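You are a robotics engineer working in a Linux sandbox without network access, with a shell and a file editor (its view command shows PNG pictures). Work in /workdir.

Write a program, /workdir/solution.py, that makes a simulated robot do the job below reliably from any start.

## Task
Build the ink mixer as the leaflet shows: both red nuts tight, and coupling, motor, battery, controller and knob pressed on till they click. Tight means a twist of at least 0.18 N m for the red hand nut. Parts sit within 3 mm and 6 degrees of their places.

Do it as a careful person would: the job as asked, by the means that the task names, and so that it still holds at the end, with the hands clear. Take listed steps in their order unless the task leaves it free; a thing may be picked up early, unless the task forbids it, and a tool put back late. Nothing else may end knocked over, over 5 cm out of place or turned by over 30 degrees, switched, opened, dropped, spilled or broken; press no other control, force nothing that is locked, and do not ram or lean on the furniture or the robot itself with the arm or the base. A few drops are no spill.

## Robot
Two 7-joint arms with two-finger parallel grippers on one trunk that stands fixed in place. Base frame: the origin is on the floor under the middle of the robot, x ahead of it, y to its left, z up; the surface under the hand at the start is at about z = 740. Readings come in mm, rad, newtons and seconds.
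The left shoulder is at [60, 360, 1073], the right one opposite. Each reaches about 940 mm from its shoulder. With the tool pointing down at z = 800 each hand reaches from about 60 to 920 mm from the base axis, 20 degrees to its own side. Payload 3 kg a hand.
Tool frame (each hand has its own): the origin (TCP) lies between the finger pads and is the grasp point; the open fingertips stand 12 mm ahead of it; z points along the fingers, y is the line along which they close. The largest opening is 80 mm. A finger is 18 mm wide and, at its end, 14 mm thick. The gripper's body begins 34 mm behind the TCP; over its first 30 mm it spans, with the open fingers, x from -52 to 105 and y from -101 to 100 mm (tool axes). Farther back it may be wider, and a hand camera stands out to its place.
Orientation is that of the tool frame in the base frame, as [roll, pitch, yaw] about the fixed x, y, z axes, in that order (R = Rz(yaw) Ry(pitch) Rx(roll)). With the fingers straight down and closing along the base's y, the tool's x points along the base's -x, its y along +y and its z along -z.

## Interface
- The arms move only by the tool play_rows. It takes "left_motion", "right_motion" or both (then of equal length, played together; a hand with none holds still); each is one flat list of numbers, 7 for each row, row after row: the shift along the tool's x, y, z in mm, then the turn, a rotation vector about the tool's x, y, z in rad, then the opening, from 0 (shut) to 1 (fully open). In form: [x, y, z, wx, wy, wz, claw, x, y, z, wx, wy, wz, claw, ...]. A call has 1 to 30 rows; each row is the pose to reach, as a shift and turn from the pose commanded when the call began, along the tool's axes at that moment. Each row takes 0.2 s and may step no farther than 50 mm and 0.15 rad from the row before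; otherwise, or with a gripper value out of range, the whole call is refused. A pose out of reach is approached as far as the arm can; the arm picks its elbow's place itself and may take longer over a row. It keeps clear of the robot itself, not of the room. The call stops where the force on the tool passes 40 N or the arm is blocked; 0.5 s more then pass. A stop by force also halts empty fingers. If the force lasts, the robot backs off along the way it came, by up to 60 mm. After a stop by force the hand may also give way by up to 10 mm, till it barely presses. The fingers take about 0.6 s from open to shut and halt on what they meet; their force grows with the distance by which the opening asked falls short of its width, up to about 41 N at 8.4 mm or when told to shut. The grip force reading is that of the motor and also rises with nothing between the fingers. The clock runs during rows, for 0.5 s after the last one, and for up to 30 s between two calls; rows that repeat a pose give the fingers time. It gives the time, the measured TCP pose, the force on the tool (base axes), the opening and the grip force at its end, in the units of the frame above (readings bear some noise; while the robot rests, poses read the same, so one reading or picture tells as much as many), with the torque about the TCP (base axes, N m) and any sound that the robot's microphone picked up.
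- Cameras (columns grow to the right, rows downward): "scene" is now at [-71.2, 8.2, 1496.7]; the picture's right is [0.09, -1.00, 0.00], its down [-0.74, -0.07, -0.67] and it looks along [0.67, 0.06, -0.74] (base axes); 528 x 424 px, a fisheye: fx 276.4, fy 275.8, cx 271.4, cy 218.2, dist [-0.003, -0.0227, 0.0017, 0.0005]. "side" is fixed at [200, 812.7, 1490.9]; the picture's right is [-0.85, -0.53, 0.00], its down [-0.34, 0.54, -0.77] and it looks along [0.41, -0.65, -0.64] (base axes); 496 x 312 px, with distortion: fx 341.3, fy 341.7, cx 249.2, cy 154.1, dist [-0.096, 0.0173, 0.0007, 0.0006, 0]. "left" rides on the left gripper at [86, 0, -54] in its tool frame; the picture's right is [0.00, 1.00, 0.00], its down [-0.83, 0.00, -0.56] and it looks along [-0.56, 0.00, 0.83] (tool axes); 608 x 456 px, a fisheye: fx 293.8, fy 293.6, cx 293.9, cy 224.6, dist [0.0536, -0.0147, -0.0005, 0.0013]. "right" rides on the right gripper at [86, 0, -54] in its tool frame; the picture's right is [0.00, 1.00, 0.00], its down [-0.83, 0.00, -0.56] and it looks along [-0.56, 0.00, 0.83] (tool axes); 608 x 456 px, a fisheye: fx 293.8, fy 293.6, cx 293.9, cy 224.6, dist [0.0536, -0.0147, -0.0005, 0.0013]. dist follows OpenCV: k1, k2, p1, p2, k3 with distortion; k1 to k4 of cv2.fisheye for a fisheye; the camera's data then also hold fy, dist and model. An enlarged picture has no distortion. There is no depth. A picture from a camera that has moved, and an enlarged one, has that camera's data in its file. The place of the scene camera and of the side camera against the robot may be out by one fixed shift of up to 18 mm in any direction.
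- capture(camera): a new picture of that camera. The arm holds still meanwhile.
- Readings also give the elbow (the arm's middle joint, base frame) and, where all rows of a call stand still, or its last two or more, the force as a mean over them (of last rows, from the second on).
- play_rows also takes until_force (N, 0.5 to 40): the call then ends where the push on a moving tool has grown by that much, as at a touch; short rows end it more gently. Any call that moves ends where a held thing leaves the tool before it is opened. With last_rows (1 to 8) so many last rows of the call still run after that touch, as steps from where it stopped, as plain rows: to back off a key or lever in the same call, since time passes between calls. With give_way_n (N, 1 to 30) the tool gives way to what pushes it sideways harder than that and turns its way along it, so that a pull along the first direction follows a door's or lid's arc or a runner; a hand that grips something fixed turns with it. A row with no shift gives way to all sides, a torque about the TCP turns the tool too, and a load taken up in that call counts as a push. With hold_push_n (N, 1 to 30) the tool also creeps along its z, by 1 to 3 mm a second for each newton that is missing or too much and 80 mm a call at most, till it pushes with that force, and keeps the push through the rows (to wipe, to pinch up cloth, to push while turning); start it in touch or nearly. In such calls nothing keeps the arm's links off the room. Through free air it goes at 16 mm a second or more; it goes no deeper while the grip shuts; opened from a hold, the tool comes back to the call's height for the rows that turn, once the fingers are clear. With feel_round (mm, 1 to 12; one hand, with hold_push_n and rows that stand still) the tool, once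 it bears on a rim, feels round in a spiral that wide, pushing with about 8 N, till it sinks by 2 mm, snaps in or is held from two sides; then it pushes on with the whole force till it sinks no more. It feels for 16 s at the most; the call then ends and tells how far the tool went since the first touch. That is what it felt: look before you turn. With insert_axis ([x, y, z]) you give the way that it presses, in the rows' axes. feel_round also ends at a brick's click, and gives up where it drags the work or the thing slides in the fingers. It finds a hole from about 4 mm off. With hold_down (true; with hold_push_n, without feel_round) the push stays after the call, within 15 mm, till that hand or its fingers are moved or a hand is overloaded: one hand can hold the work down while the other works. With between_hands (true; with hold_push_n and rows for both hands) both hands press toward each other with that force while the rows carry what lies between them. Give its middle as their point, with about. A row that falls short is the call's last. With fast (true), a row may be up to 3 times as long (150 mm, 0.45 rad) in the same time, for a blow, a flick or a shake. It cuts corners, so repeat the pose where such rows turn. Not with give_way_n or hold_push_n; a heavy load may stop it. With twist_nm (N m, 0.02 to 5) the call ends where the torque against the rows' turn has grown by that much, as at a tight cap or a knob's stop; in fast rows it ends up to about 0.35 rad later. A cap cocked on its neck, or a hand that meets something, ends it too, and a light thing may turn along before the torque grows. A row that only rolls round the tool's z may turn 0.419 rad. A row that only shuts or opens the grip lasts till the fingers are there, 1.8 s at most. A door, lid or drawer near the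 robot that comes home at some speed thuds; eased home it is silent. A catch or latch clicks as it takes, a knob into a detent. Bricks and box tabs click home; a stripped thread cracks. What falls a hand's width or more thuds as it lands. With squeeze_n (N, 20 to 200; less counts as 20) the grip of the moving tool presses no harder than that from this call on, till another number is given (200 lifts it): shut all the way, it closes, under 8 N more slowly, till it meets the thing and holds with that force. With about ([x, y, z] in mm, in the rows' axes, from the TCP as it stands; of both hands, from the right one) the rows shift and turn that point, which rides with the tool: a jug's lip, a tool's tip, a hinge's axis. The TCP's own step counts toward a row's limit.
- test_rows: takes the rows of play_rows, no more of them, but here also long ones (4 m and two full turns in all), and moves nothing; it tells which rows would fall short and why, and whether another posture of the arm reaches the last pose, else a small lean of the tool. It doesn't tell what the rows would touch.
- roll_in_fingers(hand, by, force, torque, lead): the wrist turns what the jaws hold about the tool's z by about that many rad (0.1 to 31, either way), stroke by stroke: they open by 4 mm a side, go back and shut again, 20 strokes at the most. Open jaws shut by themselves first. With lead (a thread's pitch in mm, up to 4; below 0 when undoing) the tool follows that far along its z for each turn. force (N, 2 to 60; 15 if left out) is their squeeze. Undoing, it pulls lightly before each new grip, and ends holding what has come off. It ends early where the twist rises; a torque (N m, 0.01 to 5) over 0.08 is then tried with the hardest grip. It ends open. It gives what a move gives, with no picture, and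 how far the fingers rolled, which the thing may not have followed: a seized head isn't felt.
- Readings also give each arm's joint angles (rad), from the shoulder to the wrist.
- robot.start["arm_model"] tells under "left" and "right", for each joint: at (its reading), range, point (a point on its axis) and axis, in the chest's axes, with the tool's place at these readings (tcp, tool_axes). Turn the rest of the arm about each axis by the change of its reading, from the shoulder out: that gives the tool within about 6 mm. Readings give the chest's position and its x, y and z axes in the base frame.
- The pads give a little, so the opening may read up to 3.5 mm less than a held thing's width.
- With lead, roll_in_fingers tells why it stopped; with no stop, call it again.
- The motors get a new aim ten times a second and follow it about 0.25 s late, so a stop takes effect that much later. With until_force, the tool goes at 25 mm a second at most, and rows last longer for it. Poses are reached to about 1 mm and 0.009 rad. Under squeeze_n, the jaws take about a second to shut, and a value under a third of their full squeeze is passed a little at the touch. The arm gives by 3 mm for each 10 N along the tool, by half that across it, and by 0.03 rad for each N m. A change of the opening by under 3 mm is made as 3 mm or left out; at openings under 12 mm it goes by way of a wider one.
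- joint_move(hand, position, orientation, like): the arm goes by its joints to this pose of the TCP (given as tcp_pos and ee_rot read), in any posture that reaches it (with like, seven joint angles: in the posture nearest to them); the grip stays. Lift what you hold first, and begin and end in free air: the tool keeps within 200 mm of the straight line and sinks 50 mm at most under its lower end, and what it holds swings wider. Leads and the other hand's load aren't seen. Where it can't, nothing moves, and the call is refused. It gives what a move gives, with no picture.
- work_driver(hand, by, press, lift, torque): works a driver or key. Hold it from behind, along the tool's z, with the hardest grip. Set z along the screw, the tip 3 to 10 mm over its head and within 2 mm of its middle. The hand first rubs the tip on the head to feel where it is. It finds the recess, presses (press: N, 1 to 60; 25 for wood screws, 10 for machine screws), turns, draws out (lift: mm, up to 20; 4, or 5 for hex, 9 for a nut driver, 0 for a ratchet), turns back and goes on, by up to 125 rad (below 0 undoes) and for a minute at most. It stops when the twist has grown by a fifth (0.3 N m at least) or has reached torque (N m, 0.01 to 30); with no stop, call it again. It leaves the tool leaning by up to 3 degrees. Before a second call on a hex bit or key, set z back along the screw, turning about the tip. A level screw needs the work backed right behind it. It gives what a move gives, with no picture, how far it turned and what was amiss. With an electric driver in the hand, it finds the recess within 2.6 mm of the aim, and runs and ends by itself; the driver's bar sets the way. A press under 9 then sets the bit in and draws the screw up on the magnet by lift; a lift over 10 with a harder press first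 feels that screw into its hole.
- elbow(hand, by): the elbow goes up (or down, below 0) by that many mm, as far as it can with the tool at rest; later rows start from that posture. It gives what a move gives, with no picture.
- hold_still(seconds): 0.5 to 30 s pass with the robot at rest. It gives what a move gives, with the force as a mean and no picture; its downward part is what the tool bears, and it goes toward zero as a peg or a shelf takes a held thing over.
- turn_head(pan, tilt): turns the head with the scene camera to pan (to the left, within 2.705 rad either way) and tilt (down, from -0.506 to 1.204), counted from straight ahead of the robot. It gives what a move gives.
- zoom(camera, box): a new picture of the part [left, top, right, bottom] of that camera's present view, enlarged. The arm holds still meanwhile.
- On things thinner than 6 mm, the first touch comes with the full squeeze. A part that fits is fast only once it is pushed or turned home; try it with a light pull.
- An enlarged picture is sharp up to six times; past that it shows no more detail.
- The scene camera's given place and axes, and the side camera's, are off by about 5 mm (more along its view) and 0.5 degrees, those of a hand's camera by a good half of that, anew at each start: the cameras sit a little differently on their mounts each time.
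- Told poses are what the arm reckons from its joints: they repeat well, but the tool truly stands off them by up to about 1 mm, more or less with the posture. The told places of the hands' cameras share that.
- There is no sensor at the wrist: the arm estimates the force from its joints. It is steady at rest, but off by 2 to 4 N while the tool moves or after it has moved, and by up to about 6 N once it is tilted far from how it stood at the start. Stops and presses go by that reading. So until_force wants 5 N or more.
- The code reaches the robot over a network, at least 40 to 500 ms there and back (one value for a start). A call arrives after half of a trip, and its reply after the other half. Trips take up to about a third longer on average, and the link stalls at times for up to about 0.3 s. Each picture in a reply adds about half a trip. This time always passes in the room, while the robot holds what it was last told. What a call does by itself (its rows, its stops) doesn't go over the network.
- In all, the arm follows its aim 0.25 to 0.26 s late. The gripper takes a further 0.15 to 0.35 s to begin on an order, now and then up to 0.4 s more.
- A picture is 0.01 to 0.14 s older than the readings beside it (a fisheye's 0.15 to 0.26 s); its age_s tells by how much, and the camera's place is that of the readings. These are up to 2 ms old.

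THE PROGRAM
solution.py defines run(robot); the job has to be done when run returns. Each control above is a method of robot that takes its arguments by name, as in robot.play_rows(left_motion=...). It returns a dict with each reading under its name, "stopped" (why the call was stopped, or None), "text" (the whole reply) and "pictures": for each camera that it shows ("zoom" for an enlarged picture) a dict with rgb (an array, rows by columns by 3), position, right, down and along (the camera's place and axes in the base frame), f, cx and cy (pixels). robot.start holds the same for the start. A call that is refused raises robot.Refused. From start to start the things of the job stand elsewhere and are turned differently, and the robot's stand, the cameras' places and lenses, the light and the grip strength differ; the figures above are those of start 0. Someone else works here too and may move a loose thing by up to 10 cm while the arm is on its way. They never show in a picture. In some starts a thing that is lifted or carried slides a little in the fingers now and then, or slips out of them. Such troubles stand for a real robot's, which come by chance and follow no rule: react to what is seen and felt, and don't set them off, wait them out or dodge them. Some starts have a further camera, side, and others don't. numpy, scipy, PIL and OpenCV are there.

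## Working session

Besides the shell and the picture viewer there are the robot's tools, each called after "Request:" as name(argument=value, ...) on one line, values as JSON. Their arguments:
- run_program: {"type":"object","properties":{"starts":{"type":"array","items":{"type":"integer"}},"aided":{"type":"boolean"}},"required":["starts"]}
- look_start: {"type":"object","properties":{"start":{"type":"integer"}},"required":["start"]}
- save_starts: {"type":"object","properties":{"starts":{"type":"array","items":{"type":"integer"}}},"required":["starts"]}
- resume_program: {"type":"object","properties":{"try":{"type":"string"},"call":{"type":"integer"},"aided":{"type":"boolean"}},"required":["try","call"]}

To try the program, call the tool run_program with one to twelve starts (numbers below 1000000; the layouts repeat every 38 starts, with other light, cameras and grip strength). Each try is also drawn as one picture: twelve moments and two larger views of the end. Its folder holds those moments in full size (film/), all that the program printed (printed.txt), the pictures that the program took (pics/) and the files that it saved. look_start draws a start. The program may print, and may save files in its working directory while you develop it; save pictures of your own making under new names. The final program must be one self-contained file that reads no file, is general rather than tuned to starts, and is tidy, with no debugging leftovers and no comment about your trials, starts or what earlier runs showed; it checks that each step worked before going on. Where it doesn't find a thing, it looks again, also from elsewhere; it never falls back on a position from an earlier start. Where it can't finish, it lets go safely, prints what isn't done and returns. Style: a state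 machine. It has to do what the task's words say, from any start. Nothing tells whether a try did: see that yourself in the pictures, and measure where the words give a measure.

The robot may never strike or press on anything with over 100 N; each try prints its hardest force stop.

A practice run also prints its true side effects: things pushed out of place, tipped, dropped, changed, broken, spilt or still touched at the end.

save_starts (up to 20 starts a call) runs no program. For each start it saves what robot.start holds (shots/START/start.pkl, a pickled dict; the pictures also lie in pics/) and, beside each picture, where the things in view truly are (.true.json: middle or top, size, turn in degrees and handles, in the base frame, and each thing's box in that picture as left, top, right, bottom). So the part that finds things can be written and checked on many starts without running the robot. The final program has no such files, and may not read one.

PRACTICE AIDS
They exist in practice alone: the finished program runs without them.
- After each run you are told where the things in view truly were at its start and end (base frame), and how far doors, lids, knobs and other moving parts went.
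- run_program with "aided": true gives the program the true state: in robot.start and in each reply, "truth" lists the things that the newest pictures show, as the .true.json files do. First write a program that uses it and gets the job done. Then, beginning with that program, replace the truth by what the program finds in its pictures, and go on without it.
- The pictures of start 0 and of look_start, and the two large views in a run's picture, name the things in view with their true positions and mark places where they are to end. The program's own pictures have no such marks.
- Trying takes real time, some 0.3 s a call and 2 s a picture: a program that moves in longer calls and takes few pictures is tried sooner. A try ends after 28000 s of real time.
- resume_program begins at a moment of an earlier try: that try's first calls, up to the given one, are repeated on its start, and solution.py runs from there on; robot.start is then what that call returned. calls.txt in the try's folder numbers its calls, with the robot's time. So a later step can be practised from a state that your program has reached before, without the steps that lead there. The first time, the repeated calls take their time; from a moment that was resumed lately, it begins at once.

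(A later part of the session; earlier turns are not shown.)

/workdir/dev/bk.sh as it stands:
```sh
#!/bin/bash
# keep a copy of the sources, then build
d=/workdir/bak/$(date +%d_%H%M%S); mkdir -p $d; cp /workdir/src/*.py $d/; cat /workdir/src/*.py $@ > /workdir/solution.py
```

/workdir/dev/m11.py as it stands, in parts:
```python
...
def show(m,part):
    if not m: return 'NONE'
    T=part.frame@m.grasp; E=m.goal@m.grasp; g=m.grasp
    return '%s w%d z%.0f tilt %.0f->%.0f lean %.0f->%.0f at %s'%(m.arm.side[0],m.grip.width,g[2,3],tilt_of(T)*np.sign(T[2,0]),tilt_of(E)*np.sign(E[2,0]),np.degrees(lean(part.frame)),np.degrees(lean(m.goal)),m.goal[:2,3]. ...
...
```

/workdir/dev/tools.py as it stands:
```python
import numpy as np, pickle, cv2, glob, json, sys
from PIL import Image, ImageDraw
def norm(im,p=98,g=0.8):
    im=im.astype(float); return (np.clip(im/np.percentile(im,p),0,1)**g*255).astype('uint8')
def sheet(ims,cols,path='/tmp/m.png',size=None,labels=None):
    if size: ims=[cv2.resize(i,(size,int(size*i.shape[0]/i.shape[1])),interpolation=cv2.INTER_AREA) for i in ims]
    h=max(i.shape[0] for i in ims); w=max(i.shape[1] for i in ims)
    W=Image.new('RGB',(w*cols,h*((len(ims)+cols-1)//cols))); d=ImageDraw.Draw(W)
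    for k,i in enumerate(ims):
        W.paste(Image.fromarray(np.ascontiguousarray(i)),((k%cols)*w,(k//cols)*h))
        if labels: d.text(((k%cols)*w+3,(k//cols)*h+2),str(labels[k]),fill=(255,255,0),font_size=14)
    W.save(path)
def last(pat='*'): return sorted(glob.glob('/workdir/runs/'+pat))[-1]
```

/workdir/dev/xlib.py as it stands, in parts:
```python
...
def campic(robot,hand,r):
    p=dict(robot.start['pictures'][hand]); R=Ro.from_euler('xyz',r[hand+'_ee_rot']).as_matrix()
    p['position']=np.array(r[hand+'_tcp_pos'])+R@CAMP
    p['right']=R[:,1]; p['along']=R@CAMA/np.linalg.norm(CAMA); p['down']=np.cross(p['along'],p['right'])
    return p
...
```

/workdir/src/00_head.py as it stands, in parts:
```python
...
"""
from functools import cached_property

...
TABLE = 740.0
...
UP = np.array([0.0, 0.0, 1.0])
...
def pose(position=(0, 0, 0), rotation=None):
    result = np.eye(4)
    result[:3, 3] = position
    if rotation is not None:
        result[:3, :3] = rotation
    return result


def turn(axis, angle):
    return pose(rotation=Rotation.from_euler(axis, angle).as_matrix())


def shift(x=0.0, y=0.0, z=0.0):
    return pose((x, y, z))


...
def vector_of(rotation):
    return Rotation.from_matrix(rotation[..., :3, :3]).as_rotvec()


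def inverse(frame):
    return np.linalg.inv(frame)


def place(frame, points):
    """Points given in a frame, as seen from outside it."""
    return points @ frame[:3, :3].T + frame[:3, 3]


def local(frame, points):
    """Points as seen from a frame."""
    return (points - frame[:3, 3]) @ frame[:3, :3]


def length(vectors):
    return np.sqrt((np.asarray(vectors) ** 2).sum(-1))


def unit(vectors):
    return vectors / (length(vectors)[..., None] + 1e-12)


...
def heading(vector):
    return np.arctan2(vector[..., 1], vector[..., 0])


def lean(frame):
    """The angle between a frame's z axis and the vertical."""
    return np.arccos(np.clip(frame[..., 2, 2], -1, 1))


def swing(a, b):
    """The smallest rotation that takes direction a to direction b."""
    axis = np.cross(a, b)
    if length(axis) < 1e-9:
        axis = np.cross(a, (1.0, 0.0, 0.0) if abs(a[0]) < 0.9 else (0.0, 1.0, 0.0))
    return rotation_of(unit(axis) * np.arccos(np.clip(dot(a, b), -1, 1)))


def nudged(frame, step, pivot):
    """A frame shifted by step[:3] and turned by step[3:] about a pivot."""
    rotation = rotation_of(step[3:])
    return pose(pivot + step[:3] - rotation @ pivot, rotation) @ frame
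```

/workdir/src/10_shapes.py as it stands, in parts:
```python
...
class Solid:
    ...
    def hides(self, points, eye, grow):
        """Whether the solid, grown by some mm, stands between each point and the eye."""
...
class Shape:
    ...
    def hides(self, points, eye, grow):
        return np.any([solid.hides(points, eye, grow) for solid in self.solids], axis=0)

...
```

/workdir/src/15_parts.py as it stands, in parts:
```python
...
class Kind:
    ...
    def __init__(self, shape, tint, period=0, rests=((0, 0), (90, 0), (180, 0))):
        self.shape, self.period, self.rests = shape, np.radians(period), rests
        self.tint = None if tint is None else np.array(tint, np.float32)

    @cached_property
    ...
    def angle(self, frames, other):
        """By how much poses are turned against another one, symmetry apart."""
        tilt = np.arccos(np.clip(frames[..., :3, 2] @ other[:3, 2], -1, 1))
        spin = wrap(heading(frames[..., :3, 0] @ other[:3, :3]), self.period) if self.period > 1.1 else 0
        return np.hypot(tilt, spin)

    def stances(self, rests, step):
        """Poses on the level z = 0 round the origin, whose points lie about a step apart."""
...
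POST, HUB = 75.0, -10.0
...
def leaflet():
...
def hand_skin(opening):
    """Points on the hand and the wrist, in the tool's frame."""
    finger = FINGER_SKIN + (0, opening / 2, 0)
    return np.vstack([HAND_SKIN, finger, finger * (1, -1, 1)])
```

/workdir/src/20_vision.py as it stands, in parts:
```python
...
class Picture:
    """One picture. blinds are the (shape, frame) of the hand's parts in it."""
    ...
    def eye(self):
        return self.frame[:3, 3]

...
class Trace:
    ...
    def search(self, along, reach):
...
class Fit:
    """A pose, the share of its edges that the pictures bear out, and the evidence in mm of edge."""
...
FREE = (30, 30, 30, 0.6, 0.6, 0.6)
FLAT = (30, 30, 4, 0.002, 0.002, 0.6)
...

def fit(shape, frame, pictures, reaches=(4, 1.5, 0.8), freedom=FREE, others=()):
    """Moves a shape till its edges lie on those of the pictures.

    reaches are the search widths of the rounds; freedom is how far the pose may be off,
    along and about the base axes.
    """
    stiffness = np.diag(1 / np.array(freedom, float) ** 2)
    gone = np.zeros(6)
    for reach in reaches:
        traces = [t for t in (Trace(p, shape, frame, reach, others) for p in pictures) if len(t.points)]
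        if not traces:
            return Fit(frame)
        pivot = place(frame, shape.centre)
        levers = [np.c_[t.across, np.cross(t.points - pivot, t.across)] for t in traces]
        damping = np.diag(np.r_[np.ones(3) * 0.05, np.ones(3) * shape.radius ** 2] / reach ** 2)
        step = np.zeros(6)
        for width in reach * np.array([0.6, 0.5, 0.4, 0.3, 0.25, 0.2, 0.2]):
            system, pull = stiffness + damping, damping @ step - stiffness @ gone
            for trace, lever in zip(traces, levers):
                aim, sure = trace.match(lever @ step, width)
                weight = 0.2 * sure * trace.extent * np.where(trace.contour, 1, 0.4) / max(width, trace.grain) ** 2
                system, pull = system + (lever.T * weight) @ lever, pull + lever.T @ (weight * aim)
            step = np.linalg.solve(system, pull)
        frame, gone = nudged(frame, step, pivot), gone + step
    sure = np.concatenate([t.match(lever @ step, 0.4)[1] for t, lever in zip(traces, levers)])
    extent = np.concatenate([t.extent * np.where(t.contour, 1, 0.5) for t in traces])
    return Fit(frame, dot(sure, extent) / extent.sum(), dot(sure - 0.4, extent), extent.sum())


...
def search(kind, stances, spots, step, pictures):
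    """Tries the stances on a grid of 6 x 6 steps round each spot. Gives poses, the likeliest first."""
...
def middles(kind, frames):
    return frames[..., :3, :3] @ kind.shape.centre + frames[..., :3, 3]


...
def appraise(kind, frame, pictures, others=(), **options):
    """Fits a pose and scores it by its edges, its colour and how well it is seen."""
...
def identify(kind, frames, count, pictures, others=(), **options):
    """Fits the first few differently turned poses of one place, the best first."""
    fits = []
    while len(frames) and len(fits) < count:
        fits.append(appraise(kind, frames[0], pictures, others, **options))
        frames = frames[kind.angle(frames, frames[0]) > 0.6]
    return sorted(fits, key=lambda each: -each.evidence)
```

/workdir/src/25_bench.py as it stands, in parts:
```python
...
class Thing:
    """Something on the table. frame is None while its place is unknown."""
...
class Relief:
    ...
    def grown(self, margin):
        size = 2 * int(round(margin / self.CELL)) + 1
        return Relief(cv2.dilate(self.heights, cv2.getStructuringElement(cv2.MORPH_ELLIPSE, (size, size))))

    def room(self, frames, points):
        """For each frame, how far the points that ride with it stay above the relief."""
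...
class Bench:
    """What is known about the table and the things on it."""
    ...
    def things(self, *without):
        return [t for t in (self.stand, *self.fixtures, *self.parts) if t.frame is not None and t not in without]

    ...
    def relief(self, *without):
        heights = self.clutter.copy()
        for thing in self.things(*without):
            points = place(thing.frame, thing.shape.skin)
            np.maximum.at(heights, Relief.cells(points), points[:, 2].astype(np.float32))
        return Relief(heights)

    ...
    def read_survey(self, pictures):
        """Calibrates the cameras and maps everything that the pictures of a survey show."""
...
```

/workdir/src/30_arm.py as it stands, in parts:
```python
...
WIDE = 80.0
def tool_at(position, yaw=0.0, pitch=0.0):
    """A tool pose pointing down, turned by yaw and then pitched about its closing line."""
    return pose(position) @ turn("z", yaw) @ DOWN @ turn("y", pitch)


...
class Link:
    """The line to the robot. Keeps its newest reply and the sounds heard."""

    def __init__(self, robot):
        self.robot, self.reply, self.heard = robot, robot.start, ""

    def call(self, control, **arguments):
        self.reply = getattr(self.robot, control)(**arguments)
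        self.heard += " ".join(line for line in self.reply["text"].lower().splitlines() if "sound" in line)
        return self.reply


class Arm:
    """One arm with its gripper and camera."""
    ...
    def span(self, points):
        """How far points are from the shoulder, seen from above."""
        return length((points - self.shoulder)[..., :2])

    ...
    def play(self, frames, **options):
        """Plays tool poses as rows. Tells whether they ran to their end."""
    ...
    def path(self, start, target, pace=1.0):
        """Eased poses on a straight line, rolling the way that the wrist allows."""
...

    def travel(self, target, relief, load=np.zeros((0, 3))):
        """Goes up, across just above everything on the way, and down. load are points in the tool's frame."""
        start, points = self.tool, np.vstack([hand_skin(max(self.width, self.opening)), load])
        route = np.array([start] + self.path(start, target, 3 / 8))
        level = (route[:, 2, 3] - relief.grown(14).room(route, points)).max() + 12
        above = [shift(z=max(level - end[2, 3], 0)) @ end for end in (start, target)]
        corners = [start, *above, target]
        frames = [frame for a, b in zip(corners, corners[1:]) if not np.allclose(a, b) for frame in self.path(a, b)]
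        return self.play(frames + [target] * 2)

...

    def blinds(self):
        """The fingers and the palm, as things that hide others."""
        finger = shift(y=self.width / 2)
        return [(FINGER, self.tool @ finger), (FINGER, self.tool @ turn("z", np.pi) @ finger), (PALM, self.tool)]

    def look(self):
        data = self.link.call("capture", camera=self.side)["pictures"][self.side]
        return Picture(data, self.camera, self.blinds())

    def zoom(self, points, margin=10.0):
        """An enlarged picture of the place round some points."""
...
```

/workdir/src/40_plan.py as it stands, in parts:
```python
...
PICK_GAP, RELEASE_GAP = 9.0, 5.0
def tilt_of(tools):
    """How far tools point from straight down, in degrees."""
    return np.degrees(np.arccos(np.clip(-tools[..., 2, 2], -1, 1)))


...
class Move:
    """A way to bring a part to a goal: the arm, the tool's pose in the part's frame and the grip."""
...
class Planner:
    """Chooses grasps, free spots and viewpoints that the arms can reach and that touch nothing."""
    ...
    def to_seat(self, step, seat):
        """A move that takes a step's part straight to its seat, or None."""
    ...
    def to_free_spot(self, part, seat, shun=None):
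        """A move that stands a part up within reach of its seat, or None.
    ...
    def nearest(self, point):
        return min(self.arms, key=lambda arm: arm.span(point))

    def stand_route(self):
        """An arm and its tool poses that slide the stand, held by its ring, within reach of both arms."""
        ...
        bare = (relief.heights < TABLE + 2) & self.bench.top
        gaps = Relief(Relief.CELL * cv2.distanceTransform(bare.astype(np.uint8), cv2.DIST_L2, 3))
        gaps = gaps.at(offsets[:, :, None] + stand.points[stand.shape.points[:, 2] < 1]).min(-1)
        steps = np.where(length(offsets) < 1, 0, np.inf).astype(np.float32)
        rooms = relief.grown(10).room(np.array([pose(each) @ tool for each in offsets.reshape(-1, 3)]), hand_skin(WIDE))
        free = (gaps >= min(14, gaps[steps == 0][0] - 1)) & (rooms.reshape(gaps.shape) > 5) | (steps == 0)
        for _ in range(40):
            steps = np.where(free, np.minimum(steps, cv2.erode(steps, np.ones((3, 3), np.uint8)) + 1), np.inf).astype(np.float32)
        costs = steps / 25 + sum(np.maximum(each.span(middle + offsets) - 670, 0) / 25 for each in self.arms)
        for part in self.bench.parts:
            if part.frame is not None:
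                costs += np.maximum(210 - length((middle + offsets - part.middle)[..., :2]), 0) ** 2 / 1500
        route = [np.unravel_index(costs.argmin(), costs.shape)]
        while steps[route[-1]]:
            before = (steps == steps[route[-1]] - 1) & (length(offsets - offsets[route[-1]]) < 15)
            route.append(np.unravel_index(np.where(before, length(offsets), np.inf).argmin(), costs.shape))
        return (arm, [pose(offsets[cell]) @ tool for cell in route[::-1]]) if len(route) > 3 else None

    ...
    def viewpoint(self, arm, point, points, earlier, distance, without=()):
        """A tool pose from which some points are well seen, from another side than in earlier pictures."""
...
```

```bash
cd /workdir && python3 - <<'E'
p='/workdir/src/40_plan.py'; s=open(p).read()
s=s.replace("costs = steps / 25 + sum(np.maximum(each.span(middle + offsets) - 670, 0) / 25 for each in self.arms)",
"costs = steps / 15 + np.maximum(530 - (middle + offsets)[..., 0], 0) / 25\n        costs += sum(np.maximum(each.span(middle + offsets) - 680, 0) / 25 for each in self.arms)")
s=s.replace("np.maximum(210 - length((middle + offsets - part.middle)[..., :2]), 0) ** 2 / 1500","np.maximum(190 - length((middle + offsets - part.middle)[..., :2]), 0) ** 2 / 1500")
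open(p,'w').write(s)

p='/workdir/src/20_vision.py'; s=open(p).read()
s=s.replace('''def fit(shape, frame, pictures, reaches=(4, 1.5, 0.8), freedom=FREE, others=()):''','''def fit(shape, frame, pictures, reaches=(4, 1.5, 0.8), freedom=FREE, others=(), axes=np.eye(3)):''')
s=s.replace('''    along and about the base axes.
    """
    stiffness = np.diag(1 / np.array(freedom, float) ** 2)
''','''    along and about the axes.
    """
    stiffness = np.kron(np.eye(2), axes) / np.array(freedom, float) ** 2 @ np.kron(np.eye(2), axes.T)
''')
open(p,'w').write(s)

p='/workdir/src/10_shapes.py'; s=open(p).read()
s+='''

class Group:
    """Several (shape, frame) that move as one, as a shape in the first one's frame."""

    spacing = 2.5

    def __init__(self, members):
        self.members = [(shape, inverse(members[0][1]) @ frame) for shape, frame in members]
        self.centre, self.radius = members[0][0].centre, members[0][0].radius

    def edges(self, eye):
        edges = []
        for shape, frame in self.members:
            points, along, contour = shape.edges(local(frame, eye))
            points, free = place(frame, points), np.ones(len(points), bool)
            for other, there in self.members:
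                if there is not frame:
                    free &= ~other.hides(local(there, points + 0.5 * unit(eye - points)), local(there, eye), -0.55)
            edges.append((points[free], along[free] @ frame[:3, :3].T, contour[free]))
        return [np.concatenate(column) for column in zip(*edges)]
'''
open(p,'w').write(s)

p='/workdir/src/25_bench.py'; s=open(p).read()
s+='''
    def recognise(self, part, pictures):
        """The best pose for a part near where it is expected, and the best one turned otherwise."""
        kind, others, reaches = part.kind, self.others(part), (5, 2.5, 1.2, 0.7)
        spots = self.spots(18, part)
        spots = spots[length((spots - part.middle)[:, :2]) < 26]
        guesses = search(kind, kind.stances(kind.rests, 4), spots, 3, pictures)
        fits = identify(kind, np.concatenate([part.frame[None], guesses]), 5, pictures, others, reaches=reaches)
        about = shift(*kind.shape.centre)
        fits += [appraise(kind, fits[0].frame @ about @ flip @ inverse(about), pictures, others, reaches=reaches)
                 for flip in (turn("x", np.pi), turn("y", np.pi), turn("z", kind.period / 2 + 0.01))]
        fits.sort(key=lambda each: -each.evidence)
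        best = fits[0]
        if lean(best.frame) * kind.shape.radius < 1:
            upright = nudged(best.frame, np.r_[0, 0, 0, vector_of(swing(best.frame[:3, 2], UP))], middles(kind, best.frame))
            best = appraise(kind, upright, pictures, others, reaches=(1.2, 0.7), freedom=FLAT)
        rivals = [each for each in fits if kind.angle(each.frame, best.frame) > 0.6]
        return best, rivals[0] if rivals else Fit(None)

    @property
    def mixer(self):
        return [self.stand] + [part for part in self.parts if part.fitted]

    def shift_mixer(self, change):
        for thing in self.mixer:
            thing.frame = change @ thing.frame

    def track_mixer(self, pictures, others=(), reaches=(4, 2, 1, 0.7)):
        """Refits the stand with all that is on it. Tells whether the pictures bear it out."""
        found = fit(Group([(t.shape, t.frame) for t in self.mixer]), self.stand.frame, pictures, reaches,
                    (30, 30, 3, 0.004, 0.004, 0.3), [*self.others(*self.mixer), *others])
        if found.share > 0.4:
            self.shift_mixer(found.frame @ inverse(self.stand.frame))
        return found.share > 0.4
'''
open(p,'w').write(s)

p='/workdir/src/15_parts.py'; s=open(p).read()
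s=s.replace('''        self.shape, self.period, self.rests = shape, np.radians(period), rests
''','''        self.shape, self.period, self.rests = shape, np.radians(period), rests
        self.reversible = (180, 0) not in rests and (90, 0) in rests
''')
s=s.replace('''        tilt = np.arccos(np.clip(frames[..., :3, 2] @ other[:3, 2], -1, 1))
''','''        along = frames[..., :3, 2] @ other[:3, 2]
        tilt = np.arccos(np.clip(np.abs(along) if self.reversible else along, -1, 1))
''')
open(p,'w').write(s)

p='/workdir/src/30_arm.py'; s=open(p).read()
a=s.index('    def travel(self'); b=s.index('    def blinds(self')
s=s[:a]+'''    def travel(self, target, relief, load=None):
        """Goes up, across above everything on the way, and down. load are points in the tool's frame."""
        start, points = self.tool, hand_skin(max(self.width, self.opening))
        points = points if load is None else np.vstack([points, load])
        route = np.array([start] + self.path(start, target, 3 / 8))
        level = (route[:, 2, 3] - relief.grown(14).room(route, points)).max() + 12
        if load is None and length(target[:2, 3] - start[:2, 3]) > 220:
            level = max(level, TABLE + 165)
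        above = [shift(z=max(level - end[2, 3], 0)) @ end for end in (start, target)]
        corners = [start, *above, target]
        frames = [frame for a, b in zip(corners, corners[1:]) if not np.allclose(a, b) for frame in self.path(a, b)]
        return self.play(frames + [target] * 2) and self.misses(target) < 6

    def misses(self, target):
        error = inverse(target) @ self.tool
        return length(error[:3, 3]) + 100 * length(vector_of(error))

    def lift(self, height, **options):
        return self.move(shift(z=height) @ self.tool, **options)

    def push(self, force, rows=3, **options):
        """Pushes straight down with a force."""
        self.play([self.tool] * rows, hold_push_n=force, insert_axis=(-self.tool[2, :3]).tolist(), **options)

    def jaws(self, opening, **options):
        self.opening = float(np.clip(opening, 0, WIDE))
        self.play([self.tool] * 2, **options)

'''+s[b:]
open(p,'w').write(s)
E
cat > src/45_scout.py <<'E'


# ------------------------------------------------------------------ looking

class Scout:
    """Takes the hand cameras round the bench, one arm at a time, and notes what they show."""

    VIEWS = dict(left=((550, 400, 0), (600, 580, -90), (720, 620, -90), (800, 550, -135), (700, 300, -90), (750, 150, 45)),
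                 right=((550, -150, 0), (600, -300, 90), (720, -300, 90), (800, -300, -45), (650, -50, -90), (650, 100, 135)))

    def __init__(self, bench, planner):
        self.bench, self.planner, self.arms = bench, planner, planner.arms

    def park(self, arm):
        home = tool_at((420, 480 * arm.out, 1080))
        if arm.misses(home) > 20:
            arm.travel(home, self.bench.relief())

    def call_up(self, arm):
        """Gives an arm the table to itself."""
        for other in self.arms:
            if other is not arm:
                self.park(other)

    def survey(self, aside=(0, 0)):
        """Wide pictures of the whole table."""
        pictures = []
        for arm in self.arms:
            self.call_up(arm)
            for x, y, yaw in self.VIEWS[arm.side]:
                arm.travel(tool_at((x + aside[0], y + aside[1], TABLE + 240), np.radians(yaw), 0.25), self.bench.relief())
                pictures.append(arm.look())
        return pictures

    def visit(self, arm, thing, earlier, distance):
        """Brings a camera to a new side of a thing."""
        self.call_up(arm)
        view = self.planner.viewpoint(arm, thing.middle, thing.points, earlier, distance, (thing,))
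        return view is not None and arm.travel(view, self.bench.relief())

    def locate(self, part):
        """Looks closely at a loose part till it is clear how it lies. Tells whether it is there."""
        arm, pictures = self.planner.nearest(part.middle), []
        for _ in range(4):
            if self.visit(arm, part, pictures, 110 + part.shape.radius):
                pictures.append(arm.zoom(part.points, 22))
            if len(pictures) > 1:
                best, rival = self.bench.recognise(part, pictures)
                if best.score < 0.35:
                    return False
                part.frame = best.frame
                if best.evidence - rival.evidence > 8 + 0.15 * best.evidence:
                    break
        return len(pictures) > 1

    def inspect(self, arm, step):
        """Looks from two sides at the mixer round a step's part. Gives the part's fit, if both are there."""
        part, pictures = step.part, []
        for _ in range(2):
            if self.visit(arm, part, pictures, 120 + part.shape.radius):
                pictures.append(arm.zoom(part.points, 40))
        if not pictures or not self.bench.track_mixer(pictures, [(part.shape, part.frame)] * (not part.fitted)):
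            return None
        return appraise(part.kind, part.frame, pictures, self.bench.others(part), reaches=(5, 2.5, 1.2, 0.7))
E
cat > src/50_job.py <<'E'


# ------------------------------------------------------------------ the job

class Builder:
    """The job as a state machine: each state does one thing and returns the next state."""

    def __init__(self, robot):
        self.link, self.steps = Link(robot), leaflet()
        for step in self.steps:
            step.part = Thing(step.name)
        self.bench = Bench([step.part for step in self.steps])
        self.planner = Planner(self.bench, [Arm(self.link, side) for side in ("left", "right")])
        self.scout = Scout(self.bench, self.planner)
        self.step = self.part = self.move = self.arm = self.hold = None
        self.staging, self.tries = False, Counter()

    def run(self):
        state = self.survey
        while state:
            state = state()

    def again(self, state, limit):
        """A state once more, as long as this step has tries left for it."""
        self.tries[state.__name__] += 1
        return state if self.tries[state.__name__] <= limit else self.give_up

    def seat(self, step, on="stand"):
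        """The upright pose of a step's part on the stand, or on one of the parts before it."""
        thing, origin = next(((s.part, s.seat) for s in self.steps if s.name == on), (self.bench.stand, 0))
        keyed = thing if thing.kind.period > 6 else self.bench.stand
        return pose(place(thing.frame, step.seat - origin)) @ turn("z", heading(keyed.frame[:3, 0]))

    @property
    def load(self):
        """The held part's points in the tool's frame."""
        return place(self.hold, self.part.shape.points)

    # -------------------------------------------------------------- getting ready

    def survey(self):
        if not self.bench.read_survey(self.scout.survey((-40 * self.tries["survey"], 50 * self.tries["survey"]))):
            return self.again(self.survey, 2)
        return self.draw_stand

    def draw_stand(self):
        route, stand = self.planner.stand_route(), self.bench.stand
        if route:
            arm, tools = route
            self.scout.call_up(arm)
            if arm.travel(shift(z=120) @ tools[0], self.bench.relief()) and self.bench.track_mixer([arm.zoom(stand.points, 0)]):
                change = pose((place(stand.frame, np.array([HUB, 0, 28.0])) - tools[0][:3, 3]))
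                if arm.lift(-80, pace=0.7) and arm.move(change @ tools[0], until_force=10):
                    arm.jaws(0)
                    before = arm.tool
                    arm.play([tool @ inverse(tools[0]) @ before for tool in tools[1:] + tools[-1:] * 2])
                    self.bench.shift_mixer(pose((arm.tool - before)[:3, 3] * (1, 1, 0)))
                    arm.jaws(WIDE)
                arm.lift(120, rest=2)
                self.bench.track_mixer([arm.zoom(stand.points, 0)], reaches=(10, 5, 2, 1))
        return self.next_step

    def next_step(self):
        self.step = next((step for step in self.steps if not step.part.fitted), None)
        if self.step is None:
            return self.finish
        self.part, self.tries = self.step.part, Counter()
        return self.locate

    # -------------------------------------------------------------- fetching a part

    def locate(self):
        if self.part.frame is None or not self.scout.locate(self.part):
            return self.give_up
        return self.again(self.plan, 8)

    def plan(self):
        self.move = self.planner.to_seat(self.step, self.seat(self.step))
        self.staging = self.move is None
        if self.staging:
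            self.move = self.planner.to_free_spot(self.part, self.seat(self.step))
        return self.pick if self.move else self.give_up

    def pick(self):
        part, move = self.part, self.move
        self.arm = arm = move.arm
        self.scout.call_up(arm)
        arm.opening = min(move.grip.width + 2 * PICK_GAP, WIDE)
        if not arm.travel(shift(z=40) @ part.frame @ move.grasp, self.bench.relief()):
            return self.locate
        seen = fit(part.shape, part.frame, [arm.zoom(part.points)], (3, 1.5, 0.8), (5, 5, 0.3, 0.003, 0.003, 0.02), self.bench.others(part))
        if seen.share < 0.4:
            return self.locate
        part.frame = seen.frame
        grasp = part.frame @ move.grasp
        if not (arm.move(shift(z=12) @ grasp, until_force=10) and arm.move(grasp, rest=1, until_force=10)):
            arm.lift(40)
            return self.locate
        error = inverse(arm.tool) @ grasp
        self.hold = shift(error[0, 3], 0, error[2, 3]) @ turn("y", vector_of(error)[1]) @ inverse(move.grasp)
        arm.jaws(0, squeeze_n=200)
        if abs(arm.width - move.grip.width + 1) > 3.5:
            arm.jaws(move.grip.width + 2 * PICK_GAP)
            arm.lift(40)
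            return self.locate
        arm.lift(20, pace=0.5)
        return self.set_down if self.staging else self.carry

    def measure_hold(self, picture):
        """Refits the part in the fingers. Tells whether it is still there."""
        tool = self.arm.tool
        seen = fit(self.part.shape, tool @ self.hold, [picture], (4, 2, 1, 0.7), (1.5, 0.15, 1.5, 0.004, 0.03, 0.004), axes=tool[:3, :3])
        self.hold, self.part.frame = inverse(tool) @ seen.frame, seen.frame
        return seen.share > 0.35

    def tool_for(self, frame):
        return frame @ inverse(self.hold)

    def let_go(self):
        arm = self.arm
        self.part.frame = arm.tool @ self.hold
        arm.jaws(self.move.grip.width + 2 * RELEASE_GAP)
        self.hold = None
        arm.lift(30, pace=0.5)

    def set_down(self):
        arm, goal = self.arm, self.move.goal
        arm.travel(self.tool_for(shift(z=25) @ goal), self.bench.relief(self.part), self.load)
        self.measure_hold(arm.zoom(place(arm.tool, self.load)))
        arm.move(self.tool_for(shift(z=5) @ goal), until_force=8)
        arm.move(self.tool_for(shift(z=-4) @ goal), pace=0.05, until_force=5)
        self.let_go()
        self.part.frame = goal
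        return self.locate

    # -------------------------------------------------------------- fitting a part

    def goal(self, on):
        """The step's seat on a thing, turned as the held part will come."""
        seat, period = self.seat(self.step, on), self.part.kind.period
        spin = heading((inverse(seat) @ self.move.goal)[:3, 0])
        return seat @ turn("z", period * round(spin / period) if period > 3 else spin)

    def rim(self):
        """How far above its seat the part can first touch something."""
        return -self.bench.relief(self.part).grown(4).room(self.goal(self.step.guide)[None], self.part.shape.skin)[0]

    def carry(self):
        arm, part, step = self.arm, self.part, self.step
        heights = [self.rim() + 14]
        if step.seat[2] + heights[0] < 90:
            heights.insert(0, 135 - step.seat[2])
        for height in heights:
            goal = self.goal(step.guide)
            if not arm.travel(self.tool_for(shift(z=height) @ goal), self.bench.relief(part), self.load):
                return self.give_up
            held = place(arm.tool, self.load)
            picture = arm.zoom(np.vstack([held, place(shift(z=min(height, 60)) @ inverse(shift(z=height)), held) - 40 * UP]), 25)
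            if not self.measure_hold(picture) or not self.bench.track_mixer([picture], [(part.shape, part.frame)]):
                return self.give_up
        return self.insert

    def lower(self, goal, slack):
        """Lowers the part to a goal, feeling for the way where it catches. Tells whether it got there."""
        arm = self.arm
        for _ in range(3):
            arm.move(self.tool_for(shift(z=-1) @ goal), until_force=7)
            if (arm.tool @ self.hold - goal)[2, 3] < slack:
                return True
            arm.push(10, feel_round=4)
            goal = shift(*(arm.tool @ self.hold - goal)[:2, 3]) @ goal
        return False

    def insert(self):
        arm, step, rim = self.arm, self.step, self.rim()
        entry = self.goal(step.guide)
        arm.move(self.tool_for(shift(z=rim + 4) @ entry), pace=0.1, rest=1)
        if step.guide != step.socket and not self.lower(shift(z=rim - 14) @ entry, 3):
            return self.give_up
        slack = dict(leave=3 + step.drop, screw=rim - 1.5, press=rim - 2)[step.finish]
        if not self.lower(self.goal(step.socket), slack):
            return self.give_up
        return dict(leave=self.release, screw=self.screw, press=self.press)[step.finish]

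    def screw(self):
        for _ in range(4):
            reply = self.link.call("roll_in_fingers", hand=self.arm.side, by=31, lead=1.25, torque=0.3)
            if "torque" in reply["text"].lower():
                break
        return self.release

    def press(self):
        self.arm.push(30, rows=12)
        return self.release

    def release(self):
        self.let_go()
        self.part.frame = self.goal(self.step.socket)
        return self.check

    def check(self):
        found = self.scout.inspect(self.arm, self.step)
        if found is None:
            return self.give_up
        self.part.frame, self.part.fitted = found.frame, True
        return self.next_step

    # -------------------------------------------------------------- ending

    def give_up(self):
        print("Not done:", ", ".join(step.name for step in self.steps if not step.part.fitted))
        return None

    def finish(self):
        self.scout.call_up(None)
        return None


def run(robot):
    Builder(robot).run()
E
sed -i 's/^from functools import cached_property/from collections import Counter\nfrom functools import cached_property/' src/00_head.py
cat > dev/hook.py <<'E'


# ---- development hook (never part of the final program)
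import pickle, time, os, types
RESUME = None
_STD = ("time:", "left_", "right_", "chest", "head pan")
_n = [0]
_pics = []
_call = Link.call
def _r(a, k=1): return np.round(np.asarray(a, float), k).tolist()
def _logged(self, control, **kw):
    before = self.reply
    r = _call(self, control, **kw); _n[0] += 1
    extra = [l for l in r["text"].splitlines() if l.strip() and not l.startswith(_STD)]
    opts = {k: v for k, v in kw.items() if not k.endswith("motion") and k != "insert_axis"}
    side = kw.get("hand") or ("left" if "left_motion" in kw else "right")
    if control not in ("zoom", "capture") and (opts or r["stopped"] or len(extra) > 1):
        print("     #%d %s %s at %s F%s w%.1f %s" % (_n[0], side[0], opts, _r(r[side + "_tcp_pos"]), _r(r[side + "_ft_force"], 0), r[side + "_gripper_width"], " | ".join(extra)[:420]))
    return r
Link.call = _logged
_pinit = Picture.__init__
def _pi(self, data, camera, blinds=()):
    _pinit(self, data, camera, blinds); self.n = _n[0]; self.raw = {k: v for k, v in data.items() if k != "rgb"}
Picture.__init__ = _pi
def _fs(f): return "%s L%.1f sh%.2f ev%.0f sc%.2f" % (_r(f.frame[:3, 3]), np.degrees(lean(f.frame)), f.share, f.evidence, f.score) if f.frame is not None else "-"
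_recs = []
def _bench(B): return dict(clutter=B.clutter, top=B.top, stand=B.stand.frame, fix=[(t.name, t.frame) for t in B.fixtures], parts=[{k: v for k, v in p.__dict__.items() if k not in ("kind", "shape")} for p in B.parts])
def _pp(P): return [dict(n=p.n, raw=p.raw, mount=p.camera.mount, grey=p.camera.grey, blinds=[f for _, f in p.blinds]) for p in P]
def _wrap(cls, name, show, pics):
    f = getattr(cls, name)
    def g(self, *a, **k):
        B = self if isinstance(self, Bench) else self.bench
        rec = dict(what=name, n=_n[0], bench=_bench(B), pics=_pp(pics(a)))
        before = {id(t): t.frame for t in B.things()}; before["hold"] = getattr(self, "hold", None)
        if a and isinstance(a[0], Thing): rec["part"] = B.parts.index(a[0])
        if name == "measure_hold": rec.update(part=B.parts.index(self.part), hold=self.hold, tool=self.arm.tool)
        r = f(self, *a, **k); rec["after"] = _bench(B); _recs.append(rec)
        if name == "recognise": rec["best"] = r[0].frame
        print("    ", name, [p["n"] for p in rec["pics"]], show(self, a, r, before)); return r
    setattr(cls, name, g)
_fit = fit; _last = [None]
def fit(*a, **k):
    _last[0] = _fit(*a, **k); return _last[0]
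_wrap(Bench, "recognise", lambda s, a, r, b: _fs(r[0]) + " rival " + _fs(r[1]), lambda a: a[1])
_wrap(Bench, "track_mixer", lambda s, a, r, b: "%s sh%.2f d%s rot%s" % (r, _last[0].share, _r((s.stand.frame - b[id(s.stand)])[:3, 3]), _r(1000 * vector_of(s.stand.frame @ inverse(b[id(s.stand)])), 0)), lambda a: a[0])
_wrap(Builder, "measure_hold", lambda s, a, r, b: "%s sh%.2f d%s rot%s" % (r, _last[0].share, _r(place(s.hold, s.part.shape.centre) - place(b["hold"], s.part.shape.centre)), _r(1000 * vector_of(s.hold @ inverse(b["hold"])), 0)), lambda a: a[:1])
def _snap(J, state):
    return dict(state=state.__name__, n=_n[0], bench=_bench(J.bench), arms=[(a.camera.mount, a.camera.grey, a.opening) for a in J.planner.arms],
                step=J.steps.index(J.step) if J.step else None, part=J.bench.parts.index(J.part) if J.part else None, tries=dict(J.tries), hold=J.hold, staging=J.staging,
                arm=J.planner.arms.index(J.arm) if J.arm else None,
                move=J.move and (J.planner.arms.index(J.move.arm), J.move.grasp, J.move.grip.__dict__, J.move.goal))
def _restore(J, s):
    B, d, A = J.bench, s["bench"], J.planner.arms
    B.clutter, B.top, B.stand.frame = d["clutter"], d["top"], d["stand"]; B.fixtures = [Thing(*t) for t in d["fix"]]
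    for p, v in zip(B.parts, d["parts"]): p.__dict__.update(v)
    for a, v in zip(A, s["arms"]): a.camera.mount, a.camera.grey, a.opening = v
    J.step = None if s["step"] is None else J.steps[s["step"]]; J.part = None if s["part"] is None else B.parts[s["part"]]
    J.tries, J.hold, J.staging = Counter(s["tries"]), s["hold"], s["staging"]; J.arm = None if s["arm"] is None else A[s["arm"]]
    if s["move"]: J.move = Move(A[s["move"][0]], s["move"][1], types.SimpleNamespace(**s["move"][2]), s["move"][3])
    _n[0] = s["n"]
    return getattr(J, s["state"])
def run(robot):
    first, snaps = robot.start, []
    if RESUME:
        saved = pickle.load(open("/workdir/runs/%s/dev.pkl" % RESUME[0], "rb")); first = saved["first"]
        J = Builder(types.SimpleNamespace(start=first)); J.link.robot, J.link.reply = robot, robot.start
        snaps = [s for s in saved["snaps"] if s["n"] <= RESUME[1]]
        s = [s for s in snaps if s["n"] == RESUME[1]][0]; state = _restore(J, s); snaps = [s for s in snaps if s["n"] < RESUME[1]]
    else:
        J = Builder(robot); state = J.survey
    try:
        while state:
            snaps.append(_snap(J, state)); name = state.__name__
            if name == "next_step" and STOP and J.step and J.step.name == STOP: break
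            print("[%d] t%.0f %s %s" % (_n[0], J.link.reply["time"], name, J.part.name if J.part else ""), flush=True)
            state = state()
            if name == "plan" and J.move:
                m = J.move; T = J.part.frame @ m.grasp; E = m.goal @ m.grasp
                print("     %s %s w%d z%.0f tilt %.0f->%.0f lean %.0f->%.0f to %s" % ("STAGE" if J.staging else "SEAT", m.arm.side, m.grip.width, m.grasp[2, 3], tilt_of(T) * np.sign(T[2, 0]), tilt_of(E) * np.sign(E[2, 0]), np.degrees(lean(J.part.frame)), np.degrees(lean(m.goal)), _r(m.goal[:2, 3], 0)))
            if name == "check" and J.step.part.fitted:
                print("     seat error", _r(local(J.seat(J.step), J.step.part.frame[:3, 3])), _fs(_last[0]))
    finally:
        pickle.dump(dict(first={k: v for k, v in first.items()}, snaps=snaps, recs=_recs), open("dev.pkl", "wb"))
STOP = None
E
dev/bk.sh dev/hook.py; python3 -c "
import ast;ast.parse(open('/workdir/solution.py').read())"; python3 dev/m11.py 33 37 | grep -v SEAT
```

```text
start 33 [714. 178.]
 route left 19 0.0 [534. 158.]
   battery 0.8s  STAGE NONE
start 37 [709.  12.]
 route left 10 10.0 [619.  32.]
   battery 0.8s  STAGE NONE
```

Request:
run_program(starts=[0])

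```text
start 0: the program crashed; ended at 7 s after 3 calls; force stops 0; side effects: none; picture: runs/011_start0/film.png
truly, at the start (base frame, mm): mixer stand middle [709.0, 102.0, 801.0], turned -167.0 degrees; mixing beaker middle [799.0, 522.0, 783.0], turned 94.0 degrees; stirring paddle middle [684.0, 415.0, 806.0], turned -123.0 degrees; splash lid middle [867.0, 407.0, 756.0], turned 59.0 degrees; spacer tube middle [625.0, 567.0, 792.0], turned -34.0 degrees; spacer tube middle [676.0, 553.0, 792.0], turned -61.0 degrees; mixer bridge middle [805.0, -150.0, 756.0], turned -90.0 degrees; shaft bush middle [750.0, 426.0, 756.0], turned 81.0 degrees; red hand nut middle [564.0, -79.0, 757.0], turned 150.0 degrees; red hand nut middle [591.0, -243.0, 757.0], turned 105.0 degrees; drive coupling middle [578.0, 416.0, 757.0], turned 74.0 degrees; mixer motor middle [614.0, 288.0, 772.0], turned 84.0 degrees; battery pack middle [680.0, -69.0, 763.0], turned -170.0 degrees; speed controller middle [665.0, -123.0, 763.0], turned -176.0 degrees; speed knob middle [468.0, -173.0, 749.0], turned 24.0 degrees; mixer parts board middle [730.0, -175.0, 744.0], turned -90.0 degrees
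truly, at the end (base frame, mm): mixer stand middle [709.0, 102.0, 801.0], turned -167.0 degrees; mixing beaker middle [799.0, 522.0, 783.0], turned 94.0 degrees; stirring paddle middle [684.0, 415.0, 806.0], turned -123.0 degrees; splash lid middle [867.0, 407.0, 756.0], turned 59.0 degrees; spacer tube middle [625.0, 567.0, 792.0], turned -34.0 degrees; spacer tube middle [676.0, 553.0, 792.0], turned -61.0 degrees; mixer bridge middle [805.0, -150.0, 756.0], turned -90.0 degrees; shaft bush middle [750.0, 426.0, 756.0], turned 81.0 degrees; red hand nut middle [564.0, -79.0, 757.0], turned 150.0 degrees; red hand nut middle [591.0, -243.0, 757.0], turned 105.0 degrees; drive coupling middle [578.0, 416.0, 757.0], turned 74.0 degrees; mixer motor middle [614.0, 288.0, 772.0], turned 84.0 degrees; battery pack middle [680.0, -69.0, 763.0], turned -170.0 degrees; speed controller middle [665.0, -123.0, 763.0], turned -176.0 degrees; speed knob middle [468.0, -173.0, 749.0], turned 24.0 degrees; mixer parts board middle [725.0, 421.0, 752.0], turned -91.0 degrees
[0] t0 survey 
Traceback (most recent call last):
  File "solution.py", line 1784, in run
    state = state()
  File "solution.py", line 1530, in survey
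    if not self.bench.read_survey(self.scout.survey((-40 * self.tries["survey"], 50 * self.tries["survey"]))):
                                  ~~~~~~~~~~~~~~~~~^^^^^^^^^^^^^^^^^^^^^^^^^^^^^^^^^^^^^^^^^^^^^^^^^^^^^^^^^
  File "solution.py", line 1456, in survey
    pictures.append(arm.look())
                    ~~~~~~~~^^
  File "solution.py", line 1193, in look
    return Picture(data, self.camera, self.blinds())
                                      ~~~~~~~~~~~^^
  File "solution.py", line 1188, in blinds
    finger = shift(y=self.width / 2)
                     ^^^^^^^^^^
  File "solution.py", line 1112, in width
    return float(self.reading("gripper_width"))
                 ~~~~~~~~~~~~^^^^^^^^^^^^^^^^^
  File "solution.py", line 1104, in reading
    return np.array(self.link.reply[f"{self.side}_{name}"], float)
                    ~~~~~~~~~~~~~~~^^^^^^^^^^^^^^^^^^^^^^^
KeyError: 'left_gripper_width'
```

```bash
cd /workdir && python3 - <<'E'
p='/workdir/src/30_arm.py'; s=open(p).read()
s=s.replace('''    """The line to the robot. Keeps its newest reply and the sounds heard."""''','''    """The line to the robot. Keeps the newest readings and the sounds heard."""''')
s=s.replace("        self.reply = getattr(self.robot, control)(**arguments)\n","        self.reply = {**self.reply, **getattr(self.robot, control)(**arguments)}\n")
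open(p,'w').write(s)
E
dev/bk.sh dev/hook.py
```

```text
(no output)
```

Request:
run_program(starts=[0])

```text
start 0: the program ran to its end; ended at 156 s after 53 calls; force stops 0; side effects: im pot is still touched; picture: runs/012_start0/film.png
truly, at the start (base frame, mm): mixer stand middle [709.0, 102.0, 801.0], turned -167.0 degrees; mixing beaker middle [799.0, 522.0, 783.0], turned 94.0 degrees; stirring paddle middle [684.0, 415.0, 806.0], turned -123.0 degrees; splash lid middle [867.0, 407.0, 756.0], turned 59.0 degrees; spacer tube middle [625.0, 567.0, 792.0], turned -34.0 degrees; spacer tube middle [676.0, 553.0, 792.0], turned -61.0 degrees; mixer bridge middle [805.0, -150.0, 756.0], turned -90.0 degrees; shaft bush middle [750.0, 426.0, 756.0], turned 81.0 degrees; red hand nut middle [564.0, -79.0, 757.0], turned 150.0 degrees; red hand nut middle [591.0, -243.0, 757.0], turned 105.0 degrees; drive coupling middle [578.0, 416.0, 757.0], turned 74.0 degrees; mixer motor middle [614.0, 288.0, 772.0], turned 84.0 degrees; battery pack middle [680.0, -69.0, 763.0], turned -170.0 degrees; speed controller middle [665.0, -123.0, 763.0], turned -176.0 degrees; speed knob middle [468.0, -173.0, 749.0], turned 24.0 degrees; mixer parts board middle [730.0, -175.0, 744.0], turned -90.0 degrees
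truly, at the end (base frame, mm): mixer stand middle [695.0, 90.0, 801.0], turned -171.0 degrees; mixing beaker middle [666.0, 111.0, 912.0], turned 92.0 degrees; stirring paddle middle [684.0, 415.0, 806.0], turned -123.0 degrees; splash lid middle [867.0, 407.0, 756.0], turned 59.0 degrees; spacer tube middle [625.0, 567.0, 792.0], turned -34.0 degrees; spacer tube middle [676.0, 553.0, 792.0], turned -61.0 degrees; mixer bridge middle [805.0, -150.0, 756.0], turned -90.0 degrees; shaft bush middle [750.0, 426.0, 756.0], turned 81.0 degrees; red hand nut middle [564.0, -79.0, 757.0], turned 150.0 degrees; red hand nut middle [591.0, -243.0, 757.0], turned 105.0 degrees; drive coupling middle [578.0, 416.0, 757.0], turned 74.0 degrees; mixer motor middle [677.0, 286.0, 772.0], turned -2.0 degrees; battery pack middle [680.0, -69.0, 763.0], turned -170.0 degrees; speed controller middle [665.0, -123.0, 763.0], turned -176.0 degrees; speed knob middle [468.0, -173.0, 749.0], turned 24.0 degrees; yellow t-shirt middle [475.0, -583.0, 772.0], its own corners (two of the hem, then the upper outer ends) [[470.0, -504.0, 741.0], [479.0, -576.0, 741.0], [376.0, -632.0, 741.0], [551.0, -528.0, 741.0]], the middle of its top edge [452.0, -667.0, 745.0], 21% lying open
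[0] t0 survey 
[27] t60 draw_stand 
     track_mixer [30] True sh0.81 d[-0.8, 0.4, 0.9] rot[1.0, 0.0, 3.0]
     #32 l {'until_force': 10} at [718.4, 104.1, 768.6] F[1.0, -0.0, 1.0] w80.1 left joints allow a turn about the tool's z of: [4.189, -2.443]
     #34 l {} at [665.4, 110.7, 767.5] F[-11.0, 0.0, 3.0] w0.0 left joints allow a turn about the tool's z of: [4.363, -2.618] | stopped in row 6 (left hand): the held thing left the tool; the commanded pose is now the measured one
     track_mixer [37] False sh0.09 d[0.0, 0.0, 0.0] rot[-0.0, -0.0, -0.0]
[37] t114 next_step 
[37] t114 locate beaker
     recognise [39, 41] [799.4, 522.3, 748.3] L0.1 sh0.72 ev218 sc0.48 rival [799.1, 522.0, 818.3] L179.5 sh0.78 ev188 sc0.51
     recognise [39, 41, 43] [799.7, 522.4, 748.2] L0.2 sh0.69 ev299 sc0.48 rival [799.8, 522.2, 818.2] L179.8 sh0.74 ev261 sc0.55
     recognise [39, 41, 43, 45] [799.5, 522.2, 748.2] L0.2 sh0.70 ev428 sc0.53 rival [799.2, 522.3, 818.3] L179.7 sh0.77 ev379 sc0.59
[45] t140 plan beaker
     SEAT left w56 z54 tilt -0->0 lean 0->0 to [665.0, 110.0]
[45] t140 pick beaker
     #48 l {'until_force': 10} at [799.4, 521.9, 814.5] F[1.0, -0.0, 2.0] w73.6 left joints allow a turn about the tool's z of: [3.142, -3.142]
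     #49 l {'until_force': 10} at [798.4, 521.8, 801.5] F[0.0, 0.0, 2.0] w73.6 left joints allow a turn about the tool's z of: [3.142, -3.142]
     #50 l {'squeeze_n': 200} at [798.6, 522.1, 801.6] F[1.0, 0.0, 2.0] w55.9 left joints allow a turn about the tool's z of: [3.142, -3.142]
[51] t151 carry beaker
     measure_hold [53] True sh0.81 d[0.8, -0.4, -1.0] rot[-3.0, 3.0, -0.0]
     track_mixer [53] False sh0.08 d[0.0, 0.0, 0.0] rot[-0.0, -0.0, -0.0]
[53] t155 give_up beaker
Not done: beaker, paddle, lid, spacer, spacer, bridge, bush, nut, nut, coupling, motor, battery, controller, knob
```

View /workdir/runs/012_start0/film.png

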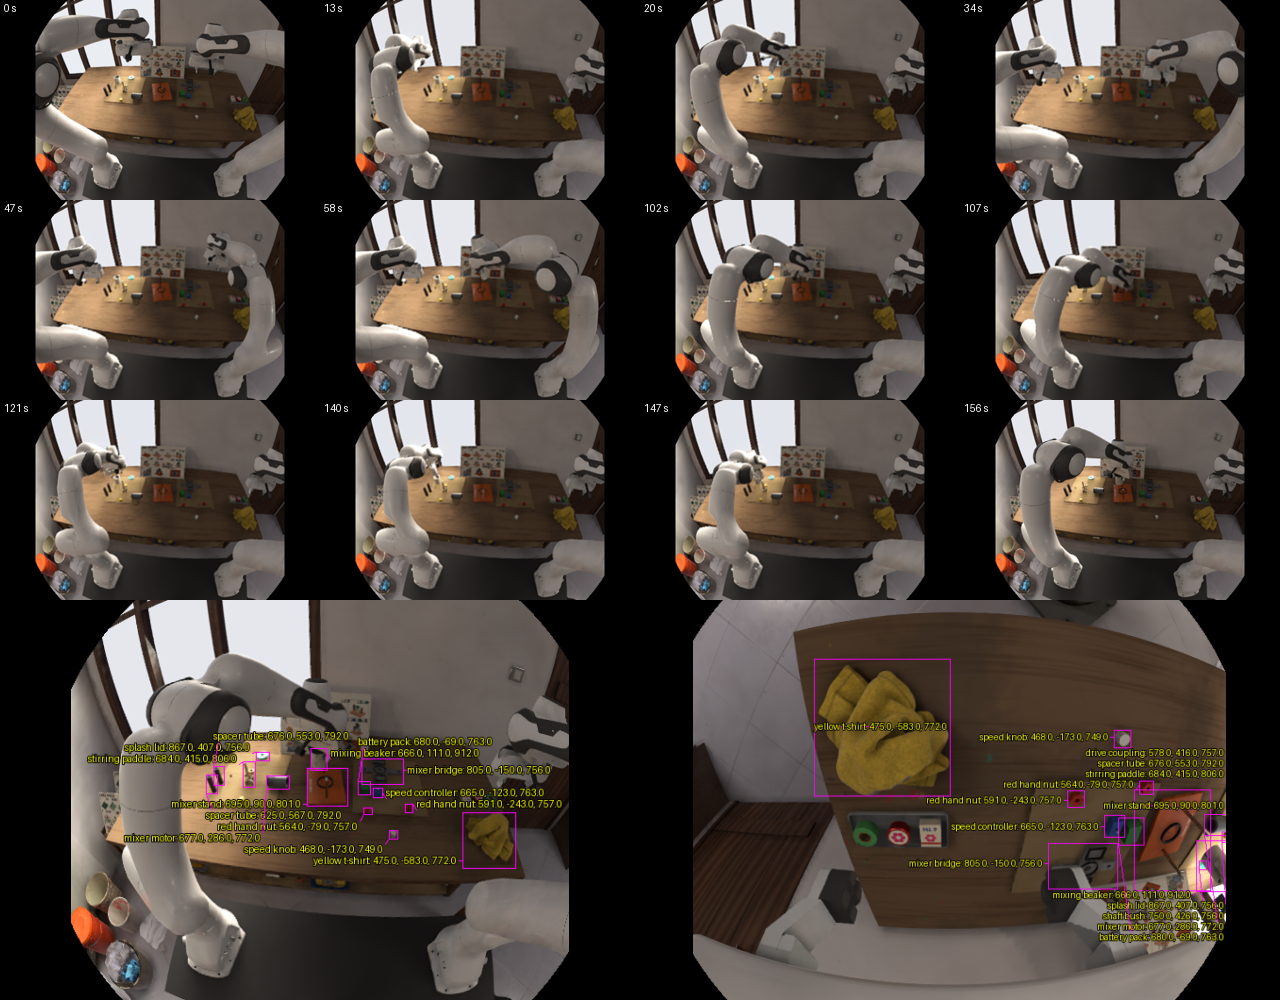

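```bash
cd /workdir && python3 -c "
import sys; sys.path.insert(0,'dev')
from tools import *
fs=sorted(glob.glob('runs/012_start0/pics/*zoom.png'))
sheet([norm(np.array(Image.open(f).convert('RGB'))) for f in fs],4,size=380,labels=[f.split('/')[-1] for f in fs])
"; sed -n 28,38p runs/012_start0/calls.txt
```

```text
28 96.5 s play_rows
29 101.3 s play_rows
30 101.6 s zoom
31 103.5 s play_rows
32 105.8 s play_rows
33 107.4 s play_rows
34 109.5 s play_rows
35 111.7 s play_rows
36 113.8 s play_rows
37 114.1 s zoom
38 120.6 s play_rows
```

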